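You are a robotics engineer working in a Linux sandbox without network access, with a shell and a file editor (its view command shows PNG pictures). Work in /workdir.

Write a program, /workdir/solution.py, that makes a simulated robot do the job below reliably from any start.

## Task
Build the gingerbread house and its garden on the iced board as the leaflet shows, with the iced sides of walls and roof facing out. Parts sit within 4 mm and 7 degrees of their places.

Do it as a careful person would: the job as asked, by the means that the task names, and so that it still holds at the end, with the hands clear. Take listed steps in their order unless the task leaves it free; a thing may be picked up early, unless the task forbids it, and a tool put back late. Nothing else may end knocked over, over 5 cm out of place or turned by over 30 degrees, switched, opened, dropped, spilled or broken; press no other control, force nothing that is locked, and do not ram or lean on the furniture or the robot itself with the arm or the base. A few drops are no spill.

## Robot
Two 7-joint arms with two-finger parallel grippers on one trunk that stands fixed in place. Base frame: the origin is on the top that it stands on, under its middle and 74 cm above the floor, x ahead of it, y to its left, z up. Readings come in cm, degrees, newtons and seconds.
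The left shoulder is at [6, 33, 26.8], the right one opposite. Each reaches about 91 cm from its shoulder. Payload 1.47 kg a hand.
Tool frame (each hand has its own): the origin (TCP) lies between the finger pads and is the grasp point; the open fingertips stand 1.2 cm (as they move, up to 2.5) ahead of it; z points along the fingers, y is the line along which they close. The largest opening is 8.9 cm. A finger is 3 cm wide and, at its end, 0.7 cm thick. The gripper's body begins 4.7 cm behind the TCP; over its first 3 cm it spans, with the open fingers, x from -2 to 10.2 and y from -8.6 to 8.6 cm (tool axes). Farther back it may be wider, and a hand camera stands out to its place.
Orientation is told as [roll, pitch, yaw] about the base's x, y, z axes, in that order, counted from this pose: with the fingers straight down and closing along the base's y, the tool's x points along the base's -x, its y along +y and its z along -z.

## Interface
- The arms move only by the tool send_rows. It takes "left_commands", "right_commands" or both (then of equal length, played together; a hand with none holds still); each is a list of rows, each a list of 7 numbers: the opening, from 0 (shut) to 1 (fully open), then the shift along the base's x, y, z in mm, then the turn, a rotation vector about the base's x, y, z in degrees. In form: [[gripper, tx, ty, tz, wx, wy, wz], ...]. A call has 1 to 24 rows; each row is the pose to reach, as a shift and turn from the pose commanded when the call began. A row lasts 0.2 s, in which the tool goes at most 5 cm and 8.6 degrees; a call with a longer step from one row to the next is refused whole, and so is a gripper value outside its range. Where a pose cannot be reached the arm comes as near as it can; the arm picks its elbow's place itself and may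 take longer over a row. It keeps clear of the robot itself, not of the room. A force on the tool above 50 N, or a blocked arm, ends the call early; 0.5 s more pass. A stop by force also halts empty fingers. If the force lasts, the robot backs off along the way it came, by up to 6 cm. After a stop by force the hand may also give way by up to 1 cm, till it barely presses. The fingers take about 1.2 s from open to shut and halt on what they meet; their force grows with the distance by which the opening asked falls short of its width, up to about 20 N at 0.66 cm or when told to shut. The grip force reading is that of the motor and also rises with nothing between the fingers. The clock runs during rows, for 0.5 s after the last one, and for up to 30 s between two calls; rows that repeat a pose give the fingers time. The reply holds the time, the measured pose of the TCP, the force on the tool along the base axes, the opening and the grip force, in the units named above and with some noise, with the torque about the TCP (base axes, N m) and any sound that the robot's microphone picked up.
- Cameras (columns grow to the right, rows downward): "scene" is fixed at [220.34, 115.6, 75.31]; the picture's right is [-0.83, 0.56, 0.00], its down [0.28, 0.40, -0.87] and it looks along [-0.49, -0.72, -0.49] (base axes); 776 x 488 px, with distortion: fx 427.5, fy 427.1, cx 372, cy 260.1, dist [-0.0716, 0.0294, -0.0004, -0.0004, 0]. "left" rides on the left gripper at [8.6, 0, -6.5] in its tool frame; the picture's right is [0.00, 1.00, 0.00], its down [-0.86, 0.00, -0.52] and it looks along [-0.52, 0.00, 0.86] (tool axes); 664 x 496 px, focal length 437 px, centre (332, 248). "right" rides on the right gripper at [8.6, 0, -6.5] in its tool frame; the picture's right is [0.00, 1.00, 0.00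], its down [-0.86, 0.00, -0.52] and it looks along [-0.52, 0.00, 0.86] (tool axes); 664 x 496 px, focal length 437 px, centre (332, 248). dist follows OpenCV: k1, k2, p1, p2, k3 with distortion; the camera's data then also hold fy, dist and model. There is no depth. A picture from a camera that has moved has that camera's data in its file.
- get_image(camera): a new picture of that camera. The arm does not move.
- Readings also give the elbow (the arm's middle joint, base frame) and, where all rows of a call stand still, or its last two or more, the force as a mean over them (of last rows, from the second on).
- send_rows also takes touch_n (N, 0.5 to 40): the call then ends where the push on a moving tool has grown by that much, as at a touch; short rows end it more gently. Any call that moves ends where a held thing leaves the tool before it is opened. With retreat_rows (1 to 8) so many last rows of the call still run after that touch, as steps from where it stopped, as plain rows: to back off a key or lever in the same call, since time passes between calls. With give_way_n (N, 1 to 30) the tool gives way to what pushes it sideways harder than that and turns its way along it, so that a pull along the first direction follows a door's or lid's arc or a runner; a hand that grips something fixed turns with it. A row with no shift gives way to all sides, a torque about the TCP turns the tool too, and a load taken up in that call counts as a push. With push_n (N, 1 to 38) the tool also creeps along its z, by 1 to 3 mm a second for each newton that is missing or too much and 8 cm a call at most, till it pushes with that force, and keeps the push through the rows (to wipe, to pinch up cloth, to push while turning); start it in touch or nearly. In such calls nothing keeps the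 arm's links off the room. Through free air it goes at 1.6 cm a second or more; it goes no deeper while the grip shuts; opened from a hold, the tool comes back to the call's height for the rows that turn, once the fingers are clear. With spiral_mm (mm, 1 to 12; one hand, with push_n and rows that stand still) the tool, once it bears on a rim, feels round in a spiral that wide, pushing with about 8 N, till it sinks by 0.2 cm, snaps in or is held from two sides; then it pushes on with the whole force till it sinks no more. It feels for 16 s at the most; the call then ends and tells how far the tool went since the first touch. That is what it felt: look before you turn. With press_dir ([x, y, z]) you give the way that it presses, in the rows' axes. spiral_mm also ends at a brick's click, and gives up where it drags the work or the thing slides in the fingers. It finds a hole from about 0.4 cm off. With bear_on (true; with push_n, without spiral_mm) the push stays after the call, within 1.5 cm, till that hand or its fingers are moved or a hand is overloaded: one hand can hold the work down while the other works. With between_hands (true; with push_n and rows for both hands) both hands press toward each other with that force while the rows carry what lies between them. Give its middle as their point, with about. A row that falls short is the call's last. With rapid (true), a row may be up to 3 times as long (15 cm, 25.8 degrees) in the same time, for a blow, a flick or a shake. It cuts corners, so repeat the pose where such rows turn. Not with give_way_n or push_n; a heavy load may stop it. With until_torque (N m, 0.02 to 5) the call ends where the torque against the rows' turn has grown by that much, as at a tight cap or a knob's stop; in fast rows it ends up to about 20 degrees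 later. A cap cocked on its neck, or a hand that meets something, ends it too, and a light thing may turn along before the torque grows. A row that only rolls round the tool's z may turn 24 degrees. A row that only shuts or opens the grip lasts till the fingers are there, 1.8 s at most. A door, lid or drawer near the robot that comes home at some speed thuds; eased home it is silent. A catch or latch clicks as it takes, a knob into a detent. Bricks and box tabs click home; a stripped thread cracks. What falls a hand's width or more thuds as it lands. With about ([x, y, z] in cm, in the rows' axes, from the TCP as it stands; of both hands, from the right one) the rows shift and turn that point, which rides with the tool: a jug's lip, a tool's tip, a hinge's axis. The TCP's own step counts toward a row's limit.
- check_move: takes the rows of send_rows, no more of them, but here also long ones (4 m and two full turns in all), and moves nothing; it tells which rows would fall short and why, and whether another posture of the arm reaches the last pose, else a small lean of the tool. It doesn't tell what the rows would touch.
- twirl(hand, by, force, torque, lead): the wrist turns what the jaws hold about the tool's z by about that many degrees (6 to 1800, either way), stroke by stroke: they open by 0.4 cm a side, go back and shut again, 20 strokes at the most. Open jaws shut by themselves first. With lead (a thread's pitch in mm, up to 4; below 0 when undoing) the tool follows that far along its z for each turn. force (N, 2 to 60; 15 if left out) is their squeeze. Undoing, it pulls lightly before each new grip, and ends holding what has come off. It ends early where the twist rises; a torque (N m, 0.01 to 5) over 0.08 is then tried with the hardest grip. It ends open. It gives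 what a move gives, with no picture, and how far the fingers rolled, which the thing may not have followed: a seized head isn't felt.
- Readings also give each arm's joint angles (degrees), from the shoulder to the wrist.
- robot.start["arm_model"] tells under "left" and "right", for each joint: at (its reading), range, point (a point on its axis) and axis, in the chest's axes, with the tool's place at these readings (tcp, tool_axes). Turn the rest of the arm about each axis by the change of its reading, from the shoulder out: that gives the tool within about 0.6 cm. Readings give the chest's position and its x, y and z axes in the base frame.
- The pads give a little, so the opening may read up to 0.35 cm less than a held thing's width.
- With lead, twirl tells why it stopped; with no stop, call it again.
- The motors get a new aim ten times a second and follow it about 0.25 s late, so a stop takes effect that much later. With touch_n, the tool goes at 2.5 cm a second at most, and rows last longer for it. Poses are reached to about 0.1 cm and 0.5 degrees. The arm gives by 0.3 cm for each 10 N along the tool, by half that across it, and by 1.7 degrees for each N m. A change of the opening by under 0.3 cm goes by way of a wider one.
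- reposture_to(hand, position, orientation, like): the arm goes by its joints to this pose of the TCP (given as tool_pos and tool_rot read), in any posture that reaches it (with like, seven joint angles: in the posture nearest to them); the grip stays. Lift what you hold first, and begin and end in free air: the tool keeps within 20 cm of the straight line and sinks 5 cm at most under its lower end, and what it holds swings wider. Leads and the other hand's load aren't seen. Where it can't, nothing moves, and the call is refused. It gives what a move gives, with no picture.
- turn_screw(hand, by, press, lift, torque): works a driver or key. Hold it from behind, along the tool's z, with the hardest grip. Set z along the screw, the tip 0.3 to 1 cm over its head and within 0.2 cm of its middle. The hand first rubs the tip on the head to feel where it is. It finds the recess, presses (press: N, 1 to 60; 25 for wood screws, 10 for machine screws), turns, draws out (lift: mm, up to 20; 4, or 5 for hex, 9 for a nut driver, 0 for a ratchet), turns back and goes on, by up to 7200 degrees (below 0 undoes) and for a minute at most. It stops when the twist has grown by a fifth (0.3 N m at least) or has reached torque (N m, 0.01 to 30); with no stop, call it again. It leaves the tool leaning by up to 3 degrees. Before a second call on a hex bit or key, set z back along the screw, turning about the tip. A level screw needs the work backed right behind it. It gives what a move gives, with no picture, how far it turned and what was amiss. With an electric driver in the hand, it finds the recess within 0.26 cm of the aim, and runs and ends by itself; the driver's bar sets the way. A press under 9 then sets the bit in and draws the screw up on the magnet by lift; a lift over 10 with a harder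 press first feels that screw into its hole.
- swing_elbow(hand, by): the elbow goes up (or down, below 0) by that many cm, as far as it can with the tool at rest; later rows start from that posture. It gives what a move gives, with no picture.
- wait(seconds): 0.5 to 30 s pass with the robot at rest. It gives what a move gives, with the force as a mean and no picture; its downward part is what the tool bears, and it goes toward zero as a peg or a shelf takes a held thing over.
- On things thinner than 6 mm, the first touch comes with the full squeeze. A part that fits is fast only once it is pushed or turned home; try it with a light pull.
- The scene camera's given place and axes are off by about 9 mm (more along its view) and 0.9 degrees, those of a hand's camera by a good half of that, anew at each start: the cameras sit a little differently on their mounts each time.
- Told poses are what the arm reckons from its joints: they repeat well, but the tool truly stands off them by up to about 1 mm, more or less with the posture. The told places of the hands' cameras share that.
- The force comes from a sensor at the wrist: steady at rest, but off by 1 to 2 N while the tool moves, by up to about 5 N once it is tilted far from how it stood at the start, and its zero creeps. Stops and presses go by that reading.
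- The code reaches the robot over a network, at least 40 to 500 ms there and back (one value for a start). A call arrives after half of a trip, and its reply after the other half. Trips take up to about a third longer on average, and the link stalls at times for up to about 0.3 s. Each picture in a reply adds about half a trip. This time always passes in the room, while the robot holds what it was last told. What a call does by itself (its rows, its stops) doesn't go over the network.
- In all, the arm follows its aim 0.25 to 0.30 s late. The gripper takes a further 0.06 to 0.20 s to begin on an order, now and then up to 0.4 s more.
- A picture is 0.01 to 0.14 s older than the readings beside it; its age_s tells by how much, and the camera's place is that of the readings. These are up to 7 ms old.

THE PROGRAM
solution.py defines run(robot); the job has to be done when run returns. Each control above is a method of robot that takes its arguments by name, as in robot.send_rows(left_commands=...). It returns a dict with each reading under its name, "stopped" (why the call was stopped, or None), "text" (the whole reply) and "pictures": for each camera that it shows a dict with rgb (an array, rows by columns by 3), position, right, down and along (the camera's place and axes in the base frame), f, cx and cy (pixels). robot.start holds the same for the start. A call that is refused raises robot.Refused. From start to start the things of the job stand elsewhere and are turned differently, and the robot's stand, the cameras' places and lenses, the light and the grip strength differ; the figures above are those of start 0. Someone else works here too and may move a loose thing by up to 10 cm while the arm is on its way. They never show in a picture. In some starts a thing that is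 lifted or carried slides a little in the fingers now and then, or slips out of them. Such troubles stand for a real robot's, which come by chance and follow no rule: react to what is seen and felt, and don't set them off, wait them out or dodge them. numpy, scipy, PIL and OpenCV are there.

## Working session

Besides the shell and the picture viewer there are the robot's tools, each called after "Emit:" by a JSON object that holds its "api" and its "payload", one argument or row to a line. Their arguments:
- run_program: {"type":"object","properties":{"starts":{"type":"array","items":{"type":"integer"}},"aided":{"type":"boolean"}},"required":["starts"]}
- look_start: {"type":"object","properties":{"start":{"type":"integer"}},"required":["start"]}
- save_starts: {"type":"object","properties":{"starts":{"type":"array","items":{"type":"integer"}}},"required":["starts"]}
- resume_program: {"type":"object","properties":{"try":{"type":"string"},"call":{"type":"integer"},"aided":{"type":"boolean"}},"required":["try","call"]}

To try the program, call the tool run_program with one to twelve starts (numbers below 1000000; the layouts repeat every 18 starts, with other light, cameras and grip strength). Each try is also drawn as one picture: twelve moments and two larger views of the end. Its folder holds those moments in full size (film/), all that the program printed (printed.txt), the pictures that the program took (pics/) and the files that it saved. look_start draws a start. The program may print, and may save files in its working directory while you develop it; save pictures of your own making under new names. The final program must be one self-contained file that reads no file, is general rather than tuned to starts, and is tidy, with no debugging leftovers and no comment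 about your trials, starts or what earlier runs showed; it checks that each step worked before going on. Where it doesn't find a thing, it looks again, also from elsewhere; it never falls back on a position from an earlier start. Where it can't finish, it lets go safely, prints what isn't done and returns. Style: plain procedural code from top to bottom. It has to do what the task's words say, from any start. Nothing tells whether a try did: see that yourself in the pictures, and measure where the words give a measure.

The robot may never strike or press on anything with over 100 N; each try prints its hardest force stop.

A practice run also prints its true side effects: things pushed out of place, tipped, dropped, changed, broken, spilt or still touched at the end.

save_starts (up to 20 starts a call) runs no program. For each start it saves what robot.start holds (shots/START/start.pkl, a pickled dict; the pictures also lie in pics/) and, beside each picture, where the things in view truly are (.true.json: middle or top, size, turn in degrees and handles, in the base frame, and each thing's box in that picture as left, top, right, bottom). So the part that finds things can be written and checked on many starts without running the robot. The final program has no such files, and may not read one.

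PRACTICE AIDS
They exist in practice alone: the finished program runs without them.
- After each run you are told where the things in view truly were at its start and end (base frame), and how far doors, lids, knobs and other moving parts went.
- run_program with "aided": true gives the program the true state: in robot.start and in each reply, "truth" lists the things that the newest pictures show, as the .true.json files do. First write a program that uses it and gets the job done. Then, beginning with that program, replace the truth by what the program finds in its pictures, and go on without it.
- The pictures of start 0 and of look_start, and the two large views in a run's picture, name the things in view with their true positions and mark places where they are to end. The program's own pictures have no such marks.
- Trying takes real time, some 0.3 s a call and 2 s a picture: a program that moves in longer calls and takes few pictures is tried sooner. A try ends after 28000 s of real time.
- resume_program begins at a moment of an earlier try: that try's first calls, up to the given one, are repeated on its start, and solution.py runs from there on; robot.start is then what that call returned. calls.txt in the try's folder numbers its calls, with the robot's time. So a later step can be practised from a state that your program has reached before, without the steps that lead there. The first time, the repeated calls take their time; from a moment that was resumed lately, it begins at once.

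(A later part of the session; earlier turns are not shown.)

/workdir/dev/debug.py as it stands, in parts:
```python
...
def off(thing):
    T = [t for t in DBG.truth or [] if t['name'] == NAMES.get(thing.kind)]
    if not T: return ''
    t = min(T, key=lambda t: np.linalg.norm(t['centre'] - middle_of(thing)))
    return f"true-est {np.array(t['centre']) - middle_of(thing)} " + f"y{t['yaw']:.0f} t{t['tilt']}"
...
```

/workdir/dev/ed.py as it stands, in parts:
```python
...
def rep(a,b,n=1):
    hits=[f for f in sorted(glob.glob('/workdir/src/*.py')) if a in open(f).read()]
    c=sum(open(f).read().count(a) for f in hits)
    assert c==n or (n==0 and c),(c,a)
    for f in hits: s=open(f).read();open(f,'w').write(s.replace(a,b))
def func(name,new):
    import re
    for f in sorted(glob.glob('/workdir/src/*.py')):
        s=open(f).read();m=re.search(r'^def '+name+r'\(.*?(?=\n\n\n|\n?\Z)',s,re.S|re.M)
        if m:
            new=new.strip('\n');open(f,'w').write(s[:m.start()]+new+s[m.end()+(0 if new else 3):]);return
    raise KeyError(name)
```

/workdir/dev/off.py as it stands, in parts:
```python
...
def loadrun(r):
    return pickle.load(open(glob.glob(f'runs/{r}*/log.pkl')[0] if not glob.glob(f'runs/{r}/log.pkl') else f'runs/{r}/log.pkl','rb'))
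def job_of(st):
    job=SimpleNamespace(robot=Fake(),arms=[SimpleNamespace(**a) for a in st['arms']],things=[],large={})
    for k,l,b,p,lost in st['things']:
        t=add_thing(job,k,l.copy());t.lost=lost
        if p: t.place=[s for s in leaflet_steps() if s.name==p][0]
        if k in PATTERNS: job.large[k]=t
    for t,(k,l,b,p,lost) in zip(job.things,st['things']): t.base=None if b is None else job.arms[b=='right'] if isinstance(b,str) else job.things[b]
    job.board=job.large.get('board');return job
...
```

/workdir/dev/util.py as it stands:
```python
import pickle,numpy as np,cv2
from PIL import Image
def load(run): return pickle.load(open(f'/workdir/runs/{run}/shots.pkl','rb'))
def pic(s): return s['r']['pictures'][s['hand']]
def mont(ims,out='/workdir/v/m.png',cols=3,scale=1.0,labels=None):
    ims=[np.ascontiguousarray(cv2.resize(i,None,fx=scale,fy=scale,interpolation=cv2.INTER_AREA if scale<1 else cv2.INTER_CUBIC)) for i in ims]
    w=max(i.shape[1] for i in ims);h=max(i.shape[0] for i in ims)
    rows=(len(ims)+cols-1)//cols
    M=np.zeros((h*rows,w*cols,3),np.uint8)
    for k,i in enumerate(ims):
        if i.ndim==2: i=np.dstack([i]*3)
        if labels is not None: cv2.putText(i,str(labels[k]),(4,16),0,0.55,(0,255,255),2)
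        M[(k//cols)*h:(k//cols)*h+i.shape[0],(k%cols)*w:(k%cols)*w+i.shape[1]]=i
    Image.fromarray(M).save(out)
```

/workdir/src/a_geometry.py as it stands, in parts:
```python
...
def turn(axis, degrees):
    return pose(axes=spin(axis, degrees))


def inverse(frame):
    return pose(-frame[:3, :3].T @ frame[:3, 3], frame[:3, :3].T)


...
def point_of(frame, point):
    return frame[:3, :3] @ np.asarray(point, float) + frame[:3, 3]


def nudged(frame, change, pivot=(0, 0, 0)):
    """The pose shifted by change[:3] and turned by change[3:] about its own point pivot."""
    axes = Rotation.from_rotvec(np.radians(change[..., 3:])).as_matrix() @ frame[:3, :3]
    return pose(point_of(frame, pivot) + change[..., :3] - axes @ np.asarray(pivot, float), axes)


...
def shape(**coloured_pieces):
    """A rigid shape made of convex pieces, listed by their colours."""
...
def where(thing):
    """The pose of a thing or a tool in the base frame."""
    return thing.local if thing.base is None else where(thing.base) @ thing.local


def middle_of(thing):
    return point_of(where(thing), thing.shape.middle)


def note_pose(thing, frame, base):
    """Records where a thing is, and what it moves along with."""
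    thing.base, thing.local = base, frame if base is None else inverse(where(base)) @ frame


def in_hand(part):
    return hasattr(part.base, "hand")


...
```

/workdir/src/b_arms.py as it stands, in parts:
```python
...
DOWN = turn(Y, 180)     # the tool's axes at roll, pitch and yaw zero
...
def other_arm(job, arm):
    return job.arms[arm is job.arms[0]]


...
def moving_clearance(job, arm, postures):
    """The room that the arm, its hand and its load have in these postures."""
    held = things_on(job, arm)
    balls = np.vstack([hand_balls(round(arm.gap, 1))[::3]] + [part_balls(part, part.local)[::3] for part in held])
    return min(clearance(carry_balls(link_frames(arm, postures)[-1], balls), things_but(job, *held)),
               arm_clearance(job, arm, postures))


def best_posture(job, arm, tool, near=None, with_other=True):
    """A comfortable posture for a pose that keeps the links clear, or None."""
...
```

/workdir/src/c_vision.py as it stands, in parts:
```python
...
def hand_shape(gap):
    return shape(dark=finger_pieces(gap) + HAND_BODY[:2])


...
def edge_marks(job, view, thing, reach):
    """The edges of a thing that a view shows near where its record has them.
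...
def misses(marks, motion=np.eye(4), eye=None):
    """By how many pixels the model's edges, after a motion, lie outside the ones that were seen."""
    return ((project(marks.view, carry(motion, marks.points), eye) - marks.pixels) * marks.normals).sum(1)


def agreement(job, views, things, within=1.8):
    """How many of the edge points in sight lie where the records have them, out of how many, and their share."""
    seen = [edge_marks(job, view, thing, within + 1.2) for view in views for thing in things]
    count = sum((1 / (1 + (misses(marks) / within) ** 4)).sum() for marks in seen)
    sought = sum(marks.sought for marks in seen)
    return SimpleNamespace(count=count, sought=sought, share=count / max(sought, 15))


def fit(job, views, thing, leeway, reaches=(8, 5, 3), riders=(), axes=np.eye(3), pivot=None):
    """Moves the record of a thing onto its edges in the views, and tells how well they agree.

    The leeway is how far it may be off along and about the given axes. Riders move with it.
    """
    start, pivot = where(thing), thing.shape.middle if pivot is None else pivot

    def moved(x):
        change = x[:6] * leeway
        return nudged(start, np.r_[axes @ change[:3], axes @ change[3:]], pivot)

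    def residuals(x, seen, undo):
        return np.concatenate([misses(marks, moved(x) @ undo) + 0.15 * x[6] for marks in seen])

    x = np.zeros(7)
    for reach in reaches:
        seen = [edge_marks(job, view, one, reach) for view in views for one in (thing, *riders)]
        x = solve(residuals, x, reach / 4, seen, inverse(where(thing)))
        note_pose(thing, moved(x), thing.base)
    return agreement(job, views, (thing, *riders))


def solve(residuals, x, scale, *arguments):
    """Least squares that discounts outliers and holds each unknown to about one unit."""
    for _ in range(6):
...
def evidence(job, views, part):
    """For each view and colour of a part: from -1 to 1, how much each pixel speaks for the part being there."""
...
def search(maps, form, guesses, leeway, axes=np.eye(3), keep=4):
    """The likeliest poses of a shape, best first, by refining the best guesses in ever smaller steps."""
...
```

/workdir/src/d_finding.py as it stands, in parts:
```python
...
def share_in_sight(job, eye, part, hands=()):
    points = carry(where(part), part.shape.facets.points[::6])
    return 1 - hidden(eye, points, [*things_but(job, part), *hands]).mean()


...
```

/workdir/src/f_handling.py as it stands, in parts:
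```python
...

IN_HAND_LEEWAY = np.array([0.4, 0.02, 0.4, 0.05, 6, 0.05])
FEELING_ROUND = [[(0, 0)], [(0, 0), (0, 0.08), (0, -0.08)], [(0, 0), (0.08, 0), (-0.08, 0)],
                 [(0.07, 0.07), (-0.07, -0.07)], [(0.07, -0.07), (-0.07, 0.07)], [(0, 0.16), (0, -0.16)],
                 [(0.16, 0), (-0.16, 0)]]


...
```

```bash
cd /workdir && cat dev/debug.py && cat mk.sh && cat dev/ed.py && cat dev/off.py
```

```text
# ======== debug add-on
import pickle, time, traceback, sys
np.set_printoptions(precision=2, suppress=True, linewidth=200)
DBG = SimpleNamespace(job=None, t=0, truth=None, log=[], out=[], t0=time.time(), n=0, skip=False)
NAMES = {'back gable':'gable with window','front gable':'gable with doorway','wall':'side wall cookie','roof':'roof cookie','door':'red door cookie','chimney':'chimney cookie','tree foot':'tree cookie with a foot','tree tip':'tree cookie with a tip','cane':'candy cane','board':'iced board','purple gumdrop':'gumdrop','orange gumdrop':'gumdrop'}
def say(*a):
    DBG.out.append(f"[{DBG.n} {DBG.t:.0f}s/{time.time()-DBG.t0:.0f} p{len(DBG.log)-1}] " + ' '.join(f'{x:.2f}' if isinstance(x, (float, np.floating)) else str(x) for x in a))
def off(thing):
    T = [t for t in DBG.truth or [] if t['name'] == NAMES.get(thing.kind)]
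    if not T: return ''
    t = min(T, key=lambda t: np.linalg.norm(t['centre'] - middle_of(thing)))
    return f"true-est {np.array(t['centre']) - middle_of(thing)} " + f"y{t['yaw']:.0f} t{t['tilt']}"
def state(job):
    idx = lambda b: None if b is None else b.hand if hasattr(b, 'hand') else [k for k, t in enumerate(job.things) if t is b][0]
    return dict(things=[(t.kind, t.local.copy(), idx(t.base), t.place and t.place.name, t.lost) for t in job.things], arms=[dict(vars(a)) for a in job.arms])
def wrap(name, show):
    f = globals()[name]
    def g(*a, **k):
        t = time.process_time(); r = f(*a, **k); t = time.process_time() - t
        m = show(r, *a, **k)
        if m is not None: say(name, *m, *([f'cpu {t:.1f}'] if t > 1 else []))
        return r
    globals()[name] = g
_fit = fit
def fit(job, views, thing, *a, **k):
    s = where(thing); r = _fit(job, views, thing, *a, **k); who = sys._getframe(1).f_code.co_name
    if who not in ('calibrate', 'pin_down', 'measure_hold'): say('  fit', who, thing.kind, [v.k for v in views], r, difference(s, where(thing), thing.shape.middle), off(thing))
    return r
_tp = take_picture
def take_picture(job, arm):
    v = _tp(job, arm); v.k = len(DBG.log); DBG.job = job
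    p = dict(DBG.pic); p['rgb'] = cv2.imencode('.jpg', p['rgb'][..., ::-1], [cv2.IMWRITE_JPEG_QUALITY, 97, cv2.IMWRITE_JPEG_SAMPLING_FACTOR, cv2.IMWRITE_JPEG_SAMPLING_FACTOR_444])[1]
    DBG.log.append(dict(name=sys._getframe(1).f_code.co_name, hand=arm.hand, pic=p, truth=DBG.truth, state=state(job), n=DBG.n))
    return v
wrap('locate', lambda r, views, p, near=None: None if near is not None else (r[0], r[1][:2, 3], angle_about(Z, X, r[1][:3, 0])))
wrap('calibrate', lambda r, job, arm, v: (arm.hand, r, difference(np.eye(4), arm.mount_error), off(job.board)))
wrap('travel', lambda r, job, arm, q: None if r else ('FAILED', arm.hand, arm.posture, q))
wrap('look_at', lambda r, job, arm, spot, *a: None if r else ('NO VIEW', arm.hand, spot))
wrap('pin_down', lambda r, job, v, p: (p.kind, r, middle_of(p), where(p)[2, :3], off(p)))
wrap('plan_move', lambda m, job, p, s, *a: ('=====', s.name, *((m.arm.hand, m.hold.cost, m.cost, m.total, 'gap', m.gap, m.release, 'hover', m.hover) if m else ['NONE'])))
wrap('take', lambda r, job, m: (r, m.arm.squeeze, off(m.part)))
wrap('push_home', lambda r, job, m, tool, o: (r, difference(tool, where(m.arm))[:3],  off(m.part)))
wrap('sits_right', lambda r, job, p, s, v: (r, off(p)))
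wrap('still_there', lambda r, job, v, p: None if r else (r, off(p)))
wrap('reach_round', lambda r, job, m: None if r else (r, off(m.part)))
wrap('find', lambda r, job, p, v: (p.kind, 'LOST') if p.lost else None)
_grip = grip
def grip(job, arm, *a):
    n = DBG.n; r = _grip(job, arm, *a); say('  grip', r, 'calls', DBG.n - n, arm.gap, arm.asked_gap, arm.squeeze); return r
_mh = measure_hold
def measure_hold(job, views, part):
    s = part.local; r = _mh(job, views, part); say('  hold', [v.k for v in views], r, difference(s, part.local)[[0, 2, 4]], off(part)); return r
_fill = fill
def fill(job, spot):
    if DBG.skip and spot.kind in ('roof', 'chimney'): return True
    r = _fill(job, spot); say('FILL', spot.name, r)
    if not r: print('FAILED', spot.name); DBG.skip = True
    return True
wrap('put', lambda r, job, m: (r, off(m.part)))
_run = run
def run(robot):
    def spy(name):
        f = getattr(robot, name)
        def g(**k):
            DBG.n += 1
            try: r = f(**k)
            except robot.Refused as e: say('REFUSED', name, str(e)[:150]); raise
            DBG.t = r.get('time_s', DBG.t); T = r.get('truth')
            if T: DBG.truth = T['things'] if isinstance(T, dict) else T
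            if name == 'get_image': DBG.pic = r['pictures'][k['camera']]
            h = k.get('hand') or ('left' if 'left_commands' in k else 'right')
            extra = [l for l in r['text'].split('\n') if 'sound' in l.lower() or 'heard' in l.lower()]
            if r.get('stopped') or extra: say('    stop', name, h, r.get(h + '_tool_pos'), r.get(h + '_wrist_force'), r.get(h + '_finger_gap'), r.get(h + '_grasp_force'), str(r.get('stopped')).split(';')[0].replace('the force on the tool changed by as much as was asked', 'touch')[:140], extra or '')
            if name == 'reposture_to':
                dq = np.abs(np.array(r[h + '_joint angles']) - k['like']).max()
                if dq > 15: say('    posture off', h, dq)
            return r
        setattr(robot, name, g)
    for n in ('send_rows', 'reposture_to', 'get_image', 'wait'): spy(n)
    try: _run(robot)
    except Exception: say(traceback.format_exc()); print(traceback.format_exc()[-600:])
    say('END'); print(DBG.out[-1])
    open('log.txt', 'w').write('\n'.join(DBG.out) + '\n')
    pickle.dump(dict(log=DBG.log, end=DBG.job and state(DBG.job)), open('log.pkl', 'wb'))
#!/bin/bash
# mk.sh [final|extra.py]
cd /workdir; python3 - "$@" <<'P'
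import glob,sys
s='\n\n'.join(open(f).read() for f in sorted(glob.glob('src/*.py')))
if sys.argv[1:]!=['final']: s+=''.join(open(f).read() for f in sys.argv[1:])+open('dev/debug.py').read()
open('solution.py','w').write(s);compile(s,'solution.py','exec');print(len(s.split('\n')),'lines')
P
import glob
def rep(a,b,n=1):
    hits=[f for f in sorted(glob.glob('/workdir/src/*.py')) if a in open(f).read()]
    c=sum(open(f).read().count(a) for f in hits)
    assert c==n or (n==0 and c),(c,a)
    for f in hits: s=open(f).read();open(f,'w').write(s.replace(a,b))
def func(name,new):
    import re
    for f in sorted(glob.glob('/workdir/src/*.py')):
        s=open(f).read();m=re.search(r'^def '+name+r'\(.*?(?=\n\n\n|\n?\Z)',s,re.S|re.M)
        if m:
            new=new.strip('\n');open(f,'w').write(s[:m.start()]+new+s[m.end()+(0 if new else 3):]);return
    raise KeyError(name)
import sys,time; sys.path.insert(0,'dev')
from util import *
import glob
for f in sorted(glob.glob('src/*.py')): exec(open(f).read())
np.set_printoptions(precision=2,suppress=True,linewidth=170)
class Fake:
    def get_image(self,camera): return dict(pictures={camera:self.p})
def mkjob(d):
    job=SimpleNamespace(robot=Fake(),arms=[load_arm(d,h) for h in('left','right')],things=[]);note_readings(job,d);return job
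def mkview(job,l):
    p=dict(l['pic']);p['rgb']=cv2.imdecode(p['rgb'],1);job.robot.p=p
    arm=job.arms[l['hand']=='right'];arm.gap=l['gap'];arm.local=l['tool'];arm.posture=l['q']
    v=take_picture(job,arm);v.name=l['name'];return v
def yaw(T): return angle_about(Z,X,T[:3,0])
def draw(job,v,things=None,sc=1,crop=None):
    im=cv2.resize(v.rgb.astype(np.uint8),None,fx=sc,fy=sc,interpolation=cv2.INTER_CUBIC)
    for t in things or job.things:
        if t.kind in('trunk','clutter'):continue
        P=carry(where(t),RIMS[0] if t.kind=='board' else outline(v,t.shape,where(t),3.5)[0])
        P=P[~hidden(v.eye,P,things_but(job,t)+v.hands)]
        for q in (project(v,P)+.5)*sc-.5:
            if abs(q).max()<5000: cv2.circle(im,tuple(np.round(q).astype(int).tolist()),1 if sc>1 else 0,(0,0,255),-1)
    if crop:
        q=((project(v,point_of(where(things[0]),things[0].shape.middle)))*sc).astype(int);q=np.clip(q,crop,np.array(im.shape[1::-1])-crop)
        im=im[q[1]-crop:q[1]+crop,q[0]-crop:q[0]+crop]
    return im
def loadrun(r):
    return pickle.load(open(glob.glob(f'runs/{r}*/log.pkl')[0] if not glob.glob(f'runs/{r}/log.pkl') else f'runs/{r}/log.pkl','rb'))
def job_of(st):
    job=SimpleNamespace(robot=Fake(),arms=[SimpleNamespace(**a) for a in st['arms']],things=[],large={})
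    for k,l,b,p,lost in st['things']:
        t=add_thing(job,k,l.copy());t.lost=lost
        if p: t.place=[s for s in leaflet_steps() if s.name==p][0]
        if k in PATTERNS: job.large[k]=t
    for t,(k,l,b,p,lost) in zip(job.things,st['things']): t.base=None if b is None else job.arms[b=='right'] if isinstance(b,str) else job.things[b]
    job.board=job.large.get('board');return job
def at(D,k):
    l=D['log'][k];job=job_of(l['state']);p=dict(l['pic']);p['rgb']=cv2.imdecode(p['rgb'],1)[...,::-1].copy();job.robot.p=p
    v=take_picture(job,job.arms[l['hand']=='right']);v.truth=l['truth'];v.name=l['name'];return job,v
```

```bash
cd /workdir && cat dev/t10.py dev/t9.py dev/lg.sh && ls runs && cat dev/e23.py
```

```text
exec(open('dev/t9.py').read().split("if __name__")[0])
def built(n,upto='cane'):
    job=truth_job(n)
    for a in job.arms: a.swing=free_swing(job,a)
    for s in leaflet_steps():
        if s.kind==upto: break
        part=[p for p in job.things if p.kind==s.kind and p.place is None][0]
        note_pose(part,where(job.board)@s.poses[0],job.board);part.place=s
    return job
def topview(job,label):
    im=np.full((250,400,3),200,np.uint8);f=lambda P:np.c_[200-P[:,1]*3,235-P[:,0]*3].round().astype(np.int32)
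    col=dict(white=(255,255,255),wood=(230,170,100),dark=(90,90,90),brown=(140,70,10),candy=(255,0,0),green=(0,130,0),red=(150,0,0),purple=(130,0,200),orange=(255,120,0))
    for t in job.things:
        for p in t.shape.pieces: cv2.fillConvexPoly(im,cv2.convexHull(f(carry(where(t),p.corners))),(170,190,255) if t.kind=='leaflet' else col[p.colour])
    for a in job.arms: cv2.circle(im,tuple(f(a.points[:1])[0].tolist()),19,(0,0,0),1)
    return im
if __name__=='__main__':
  ims=[]
  for n in range(18):
    job=built(n);ims.append(topview(truth_job(n),n));out=[]
    for c in [t for t in job.things if t.kind=='cane']:
        W=ways_to_take(job,c)
        R=[sum(reach(job,a,[backed_off(where(c)@w[0].tool,6),where(c)@w[0].tool],a.posture) is not None for w in W) for a in job.arms]
        d=[plan_move(job,c,s) is not None for s in leaflet_steps() if s.kind=='cane'];m=plan_stopover(job,c)
        out.append(f"{middle_of(c)[:2].round()} y{yaw(where(c)):.0f} ways{len(W)} reach{R} dir{np.int_(d)} stop:{m and m.arm.hand}")
    print(n,' | '.join(out))
  mont(ims,cols=4,scale=1,labels=[str(n) for n in range(18)])
exec(open('dev/off.py').read())
import json,re
def truth_job(n):
    d=pickle.load(open(f'shots/{n}/start.pkl','rb'));job=mkjob(d);job.large={}
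    L=open('v/summ.txt').read().split('== ')[n+1].split('\n')[1:]
    T=[]
    for l in L:
        m=re.match(r'\s*(.*?) (\[.*?\]) \[.*?\] (\S+) (\S+) (\[.*?\])',l)
        if m: T.append((m[1],np.array(eval(m[2])),float(m[3]),float(m[4]),eval(m[5])))
    g=lambda name:[t for t in T if t[0]==name]
    P=lambda t:pose(t[1]*(1,1,0))@turn(Z,t[2])
    add_thing(job,'trunk',np.eye(4))
    for k,F in(('board',P(g('iced board')[0])),('house rack',P(g('gable with window')[0])@shift(7,-9)),('garden rack',P(g('red door cookie')[0])@shift(-3.5,-2))):
        job.large[k]=r=add_thing(job,k,F)
        for part,*s in PACKED.get(k,[]): add_thing(job,part,pose(s),r)
    job.board=job.large['board'];add_thing(job,'clutter',where(job.large['house rack']))
    job.large['leaflet']=add_thing(job,'leaflet',pose(job.board.local[:3,3])@turn(Z,135 if n==8 else 90)@shift(0,18))
    for k,name in(('chimney','chimney cookie'),('cane','candy cane')):
        for t in g(name):
            att=turn(Z,t[2])@(np.eye(4) if t[3]<10 else turn(Y,90) if k=='chimney' and 3<t[4][1]<4 else turn(X,90))
            add_thing(job,k,resting(job,SHAPES[k],t[1],att))
    return job
if __name__=='__main__':
  for n in map(int,sys.argv[1:]):
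    job=truth_job(n);out=[];t0=time.time()
    for s in leaflet_steps():
        part=[p for p in job.things if p.kind==s.kind and p.place is None][0]
        t=time.time();m=plan_move(job,part,s)
        out.append(f"{s.kind[:2]+s.kind[-3:]}:"+(f"{m.arm.hand[0]}{m.hold.cost:.1f}/{m.cost:.1f}/{m.total:.1f}" if m else 'NONE'))
        note_pose(part,where(job.board)@s.poses[0],job.board);part.place=s
    print(n,round(time.time()-t0),' '.join(out))
#!/bin/bash
# lg.sh run [egrep -v pattern]
cat runs/$1/log.txt | grep -Ev "${2:-zzzz}" | sed -E 's/ [0-9]+s\/[0-9]+ / /; s/ +/ /g; s/\[ /[/g; s/ \]/]/g; s/([ [-])0\./\1./g; s/true-est/Δ/; s/stopped in row/row/; s/\((left|right) hand\)//; s/send_rows //; s/ cpu [0-9.]+//; s/ : touch//; s/plan_move //; s/, / /g' | awk '!s[$0]++' | cut -c1-170
002_start1
003_start1
004_start1
005_start0
005_start8
006_start1
007_start1
008_start1
009_start1
010_start1
011_start1
012_start1
013_start1
013_start4
013_start5
013_start9
014_start1
015_start1
016_start12
016_start4
016_start5
016_start9
017_start1
018_start1
018_start12
018_start13
018_start4
018_start5
018_start9
019_start1
019_start4
020_start9
021_start9
022_start9


def run(robot):
    job = SimpleNamespace(robot=robot, arms=[load_arm(robot.start, hand) for hand in ("left", "right")], things=[], large={})
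    note_readings(job, robot.start); add_thing(job, "trunk", np.eye(4)); out = []
    for arm, T in zip(job.arms, (shift(48, 18, 22) @ turn(Z, 60) @ DOWN, shift(45, -18, 30) @ turn(Z, -20) @ turn(X, 20) @ DOWN)):
        glide(job, arm, shift(z=max(0, 35 - where(arm)[2, 3])) @ where(arm), step=4)
    for arm, T in list(zip(job.arms, (shift(48, 18, 22) @ turn(Z, 60) @ DOWN, shift(45, -18, 30) @ turn(Z, -20) @ turn(X, 20) @ DOWN)))[::-1]:
        travel(job, arm, best_posture(job, arm, T, arm.posture))
    C = np.zeros(6)
    def mv(d):
        d = np.array(d, float); C[:] += d; r = [[1] + (d * (10, 10, 10, 1, 1, 1)).tolist()] * 2
        R = robot.send_rows(left_commands=r, right_commands=r)
        out.append(np.r_[C, R['left_tool_pos'], R['left_tool_rot'], R['right_tool_pos'], R['right_tool_rot']])
    mv([0] * 6)
    for k, n, s in ((2, 40, -.025), (0, 16, .025), (1, 16, .025), (2, 25, -.1), (3, 10, .15), (4, 10, .15), (2, 12, .3)):
        for _ in range(n): mv(np.eye(6)[k] * s)
    np.save('scan.npy', np.array(out))
```

```bash
cd /workdir && cat > /tmp/e1.py <<'EOF'
exec(open('dev/ed.py').read())
func('fit', '''
def fit(job, views, thing, leeway, reaches=(8, 5, 3), riders=(), axes=np.eye(3), pivot=None):
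    """Moves the record of a thing onto its edges in the views, and tells how well they agree.

    The leeway is how far it may be off along and about the given axes. Riders move with it.
    Each view may show it a little fatter or thinner than it is.
    """
    start, pivot = where(thing), thing.shape.middle if pivot is None else pivot

    def moved(x):
        change = x[:6] * leeway
        return nudged(start, np.r_[axes @ change[:3], axes @ change[3:]], pivot)

    def residuals(x, seen, undo):
        motion = moved(x) @ undo
        return np.concatenate([misses(marks, motion) + 0.4 * x[6 + k] for k, marks in seen])

    x = np.zeros(6 + len(views))
    for reach in reaches:
        seen = [(k, edge_marks(job, view, one, reach)) for k, view in enumerate(views) for one in (thing, *riders)]
        x = solve(residuals, x, reach / 4, seen, inverse(where(thing)))
        note_pose(thing, moved(x), thing.base)
    return agreement(job, views, (thing, *riders))
''')
func('measure_hold', '''
def measure_hold(job, views, part):
    """Finds how a part sits in the fingers. It is taken to have slid only where that fits clearly better."""
    axes, known, pads = where(part.base)[:3, :3], where(part), point_of(inverse(part.local), Z)
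    plain = fit(job, views, part, (0.12, 0, 0.05, 0, 0.7, 0), (6, 4, 3), axes=axes)
    best, least, leeway = part.local, plain.count + 6, np.array([0.4, 0, 0.4, 0, 6, 0])
    for start in (known, search(evidence(job, views, part), part.shape, [known], 2 * leeway, axes)[0][1]):
        note_pose(part, start, part.base)
        result = fit(job, views, part, leeway * (0.4, 0, 0.4, 0, 1, 0), (10, 6, 4, 3), axes=axes, pivot=pads)
        if result.count > least and result.share > max(plain.share + 0.1, 0.5):
            best, least = part.local, result.count + 3
    part.local = best
''')
rep('''IN_HAND_LEEWAY = np.array([0.4, 0.02, 0.4, 0.05, 6, 0.05])
FEELING_ROUND = [[(0, 0)], [(0, 0), (0, 0.08), (0, -0.08)], [(0, 0), (0.08, 0), (-0.08, 0)],
                 [(0.07, 0.07), (-0.07, -0.07)], [(0.07, -0.07), (-0.07, 0.07)], [(0, 0.16), (0, -0.16)],
                 [(0.16, 0), (-0.16, 0)]]
''','''FEELING_ROUND = 0.07 * np.array([(0, 0), (0, 0), (0, 1), (0, -1), (1, 0), (-1, 0), (1, 1), (-1, -1), (1, -1), (-1, 1),
                                 (0, 2), (0, -2), (2, 0), (-2, 0)])
''')
EOF
python3 /tmp/e1.py; cat dev/t11.py; grep -c . runs/018_*/log.txt; tail -qn1 runs/018_*/log.txt
```

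```text
# evaluate hold measurement against hits and misses
exec(open('dev/off.py').read())
import re
def cases(r):
    out=[];cur=None
    for l in open(f'runs/{r}/log.txt'):
        if '=====' in l and 'NONE' not in l: name=re.search(r'===== (.*?) (left|right) \d',l)[1];cur=dict(name=name,holds=[]);out.append(cur)
        m=re.search(r'hold (\[.*?\])',l)
        if m and 'hit' not in cur: cur['holds'].append(eval(m[1]))
        if 'push_home' in l and 'hit' not in cur: cur['hit']='True' in l
    return [c for c in out if 'hit' in c and len(c['holds'])==2 and len(c['holds'][1])==2 and c['name']!='rack']

for r in sys.argv[1:]:
    D=loadrun(r)
    for c in cases(r):
        spot=[s for s in leaflet_steps() if s.name==c['name']][0];s=''
        k3=max(c['holds'][1])+1;nxt=job_of(D['log'][k3]['state']);prior=None
        for ks in c['holds']+[[k3,k3+1]]:
            job,own=at(D,ks[0]);_,w=at(D,ks[1]);p=[t for t in job.things if in_hand(t)][0]
            if prior is None: prior=p.local
            p.local=prior;ax=where(p.base)[:3,:3]
            fit_deck(job,[own],job.board);align(job,w,job.board)
            measure_hold(job,[own,w],p);a=agreement(job,[own,w],[p])
            F=inverse(where(job.board))@nxt.arms[p.base.hand=='right'].local@p.local
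            T=min(spot.let_go,key=lambda f:apart(f,F)[1]);A=(inverse(where(job.board))@where(p.base))[:3,1];A=unit(A*(1,1,0));d=F[:3,3]-T[:3,3]
            ch=difference(prior,p.local,p.shape.middle);prior=p.local
            s+=f" | {d@np.cross(A,Z)*100:.0f},{d@A*100:.0f} z{ch[2]*100:.0f} r{ch[4]:.0f} {a.count:.0f}/{a.sought}"
        az=np.degrees(np.arctan2(abs(w.eye[:3,2]@np.cross(ax[:,1],Z)),abs(w.eye[:3,2]@(ax[:,1]*(1,1,0)))))
        print(c['name'][-6:],'hit' if c['hit'] else 'MISS',ks[1],f'az{az:.0f}'+s)
runs/018_start1/log.txt:558
runs/018_start12/log.txt:634
runs/018_start13/log.txt:520
runs/018_start4/log.txt:497
runs/018_start5/log.txt:502
runs/018_start9/log.txt:520
[1970 3028s/4154 p605] END
[1126 1552s/2414 p287] END
[733 1268s/1942 p207] END
[1048 1675s/2503 p338] END
[787 1171s/1734 p213] END
[773 1366s/2053 p212] END
```

```bash
cd /workdir && cat > dev/t13.py <<'EOF'
# best watcher azimuth under different option sets
exec(open('dev/off.py').read())
def opts(job,arm,spot,part,holder,rolls,slants,dists):
    hand = SimpleNamespace(shape=hand_shape(round(holder.gap, 1)), base=holder, local=np.eye(4));O=[]
    for d,sl,yw in product(dists,slants,range(0,360,15)):
        eye = turn(Z, yw) @ turn(Y, 31 - sl) @ DOWN @ arm.mount
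        eye[:3, 3] = spot - d * eye[:3, 2]
        al=abs(eye[:3,2]@where(holder)[:3,1]);sh=share_in_sight(job,eye,part,[hand])
        for r in rolls: O.append((al,sh,d,sl,r,eye@turn(Z,r)@inverse(arm.mount)))
    m=max(o[1] for o in O)
    for o in sorted(O,key=lambda o:-o[0]+abs(o[4])/1e4+o[2]/1e3):
        if o[1]<0.7*m: continue
        q=best_posture(job,arm,o[5],arm.posture)
        if q is not None and moving_clearance(job,arm,[q])>1.6: return f'{o[0]:.2f} d{o[2]} s{o[3]} r{o[4]}'
for r in sys.argv[1:]:
    D=loadrun(r);seen=set()
    for k,l in enumerate(D['log']):
        if l['name']!='look_at': continue
        job=job_of(l['state']);P=[t for t in job.things if in_hand(t)]
        if not P: continue
        p=P[0];i=job.things.index(p) if False else [j for j,t in enumerate(job.things) if t is p][0]
        if i in seen or 'gum' in p.kind: continue
        seen.add(i);w=other_arm(job,p.base);t=time.time()
        was=abs((where(w)@w.mount)[:3,2]@where(p.base)[:3,1])
        print(r[-2:],p.kind,f'was {was:.2f}','|',opts(job,w,middle_of(p)-3*Z,p,p.base,(0,),(55,45,65),(30,38,48)),'|',opts(job,w,middle_of(p)-3*Z,p,p.base,(0,60,-60,120,-120,180),(55,45,65),(24,30,38)),round(time.time()-t))
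EOF
timeout 550 python3 dev/t13.py 018_start4 018_start13 & timeout 550 python3 dev/t13.py 018_start9 > /tmp/o2; wait; cat /tmp/o2
```

```text
t4 back gable was 0.71 | 0.80 d30 s55 r0 | 0.88 d24 s65 r120 1
t4 wall was 0.82 | 0.91 d30 s65 r0 | 0.91 d30 s65 r0 1
t4 wall was 0.70 | 0.91 d30 s65 r0 | 0.91 d30 s65 r0 1
t4 front gable was 0.43 | 0.87 d38 s65 r0 | 0.87 d38 s65 r0 2
t4 door was 0.82 | 0.91 d30 s65 r0 | 0.63 d24 s65 r60 1
t4 roof was 0.20 | 0.15 d48 s55 r0 | 0.56 d24 s55 r-60 4
t4 roof was 0.91 | 1.00 d30 s55 r0 | 1.00 d24 s55 r0 1
t4 chimney was 0.42 | 0.65 d30 s65 r0 | 0.65 d30 s65 r0 1
t4 tree foot was 0.01 | 0.01 d30 s65 r0 | 0.01 d30 s65 r0 1
t4 tree foot was 0.44 | 0.44 d30 s65 r0 | 0.44 d30 s65 r0 1
t4 tree tip was 0.82 | 0.91 d30 s65 r0 | 0.91 d30 s65 r0 1
t4 tree tip was 0.82 | 0.91 d30 s65 r0 | 0.91 d24 s65 r60 1
t4 cane was 0.41 | 0.62 d30 s45 r0 | 0.79 d24 s55 r60 2
t4 cane was 0.41 | 0.62 d30 s45 r0 | 0.79 d24 s55 r60 2
13 back gable was 0.66 | 0.90 d30 s65 r0 | 0.90 d30 s65 r0 1
13 wall was 0.75 | 0.82 d30 s65 r0 | 0.89 d24 s65 r120 2
13 wall was 0.48 | 0.85 d30 s65 r0 | 0.85 d30 s65 r0 2
13 front gable was 0.81 | 0.90 d30 s65 r0 | 0.90 d30 s65 r0 1
13 door was 0.54 | 0.90 d30 s65 r0 | 0.90 d30 s65 r0 1
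13 roof was 0.97 | 1.00 d30 s45 r0 | 1.00 d24 s45 r0 1
13 roof was 0.61 | 0.78 d30 s45 r0 | 0.96 d24 s55 r-60 1
13 chimney was 0.74 | 0.57 d30 s65 r0 | 0.57 d24 s65 r120 1
13 tree foot was 0.75 | 0.90 d30 s65 r0 | 0.90 d24 s65 r0 1
13 tree foot was 0.82 | 0.83 d30 s65 r0 | 0.83 d24 s65 r0 1
13 tree tip was 0.82 | 0.81 d30 s55 r0 | 0.90 d30 s65 r-60 1
13 tree tip was 0.48 | 0.90 d38 s65 r0 | 0.90 d38 s65 r0 1
t9 back gable was 0.72 | 0.88 d30 s65 r0 | 0.91 d30 s65 r60 1
t9 wall was 0.71 | 0.91 d30 s65 r0 | 0.91 d30 s65 r0 1
t9 wall was 0.82 | 0.91 d30 s65 r0 | 0.91 d30 s65 r0 1
t9 front gable was 0.71 | 0.87 d38 s65 r0 | 0.88 d24 s65 r120 2
t9 door was 0.82 | 0.63 d30 s65 r0 | 0.63 d24 s65 r60 1
t9 roof was 0.54 | 0.54 d30 s45 r0 | 0.54 d30 s45 r0 5
t9 roof was 0.38 | 0.14 d38 s45 r0 | 0.57 d30 s45 r-60 4
t9 chimney was 0.71 | 0.63 d30 s65 r0 | 0.63 d30 s65 r0 1
t9 tree foot was 0.71 | 0.01 d30 s65 r0 | 0.01 d30 s65 r0 1
t9 tree foot was 0.44 | 0.22 d30 s65 r0 | 0.02 d30 s65 r0 1
t9 tree tip was 0.82 | 0.91 d30 s65 r0 | 0.91 d24 s65 r60 1
t9 tree tip was 0.70 | 0.91 d30 s65 r0 | 0.91 d24 s65 r60 1
t9 cane was 0.38 | 0.63 d30 s45 r0 | 0.80 d24 s55 r60 2
```

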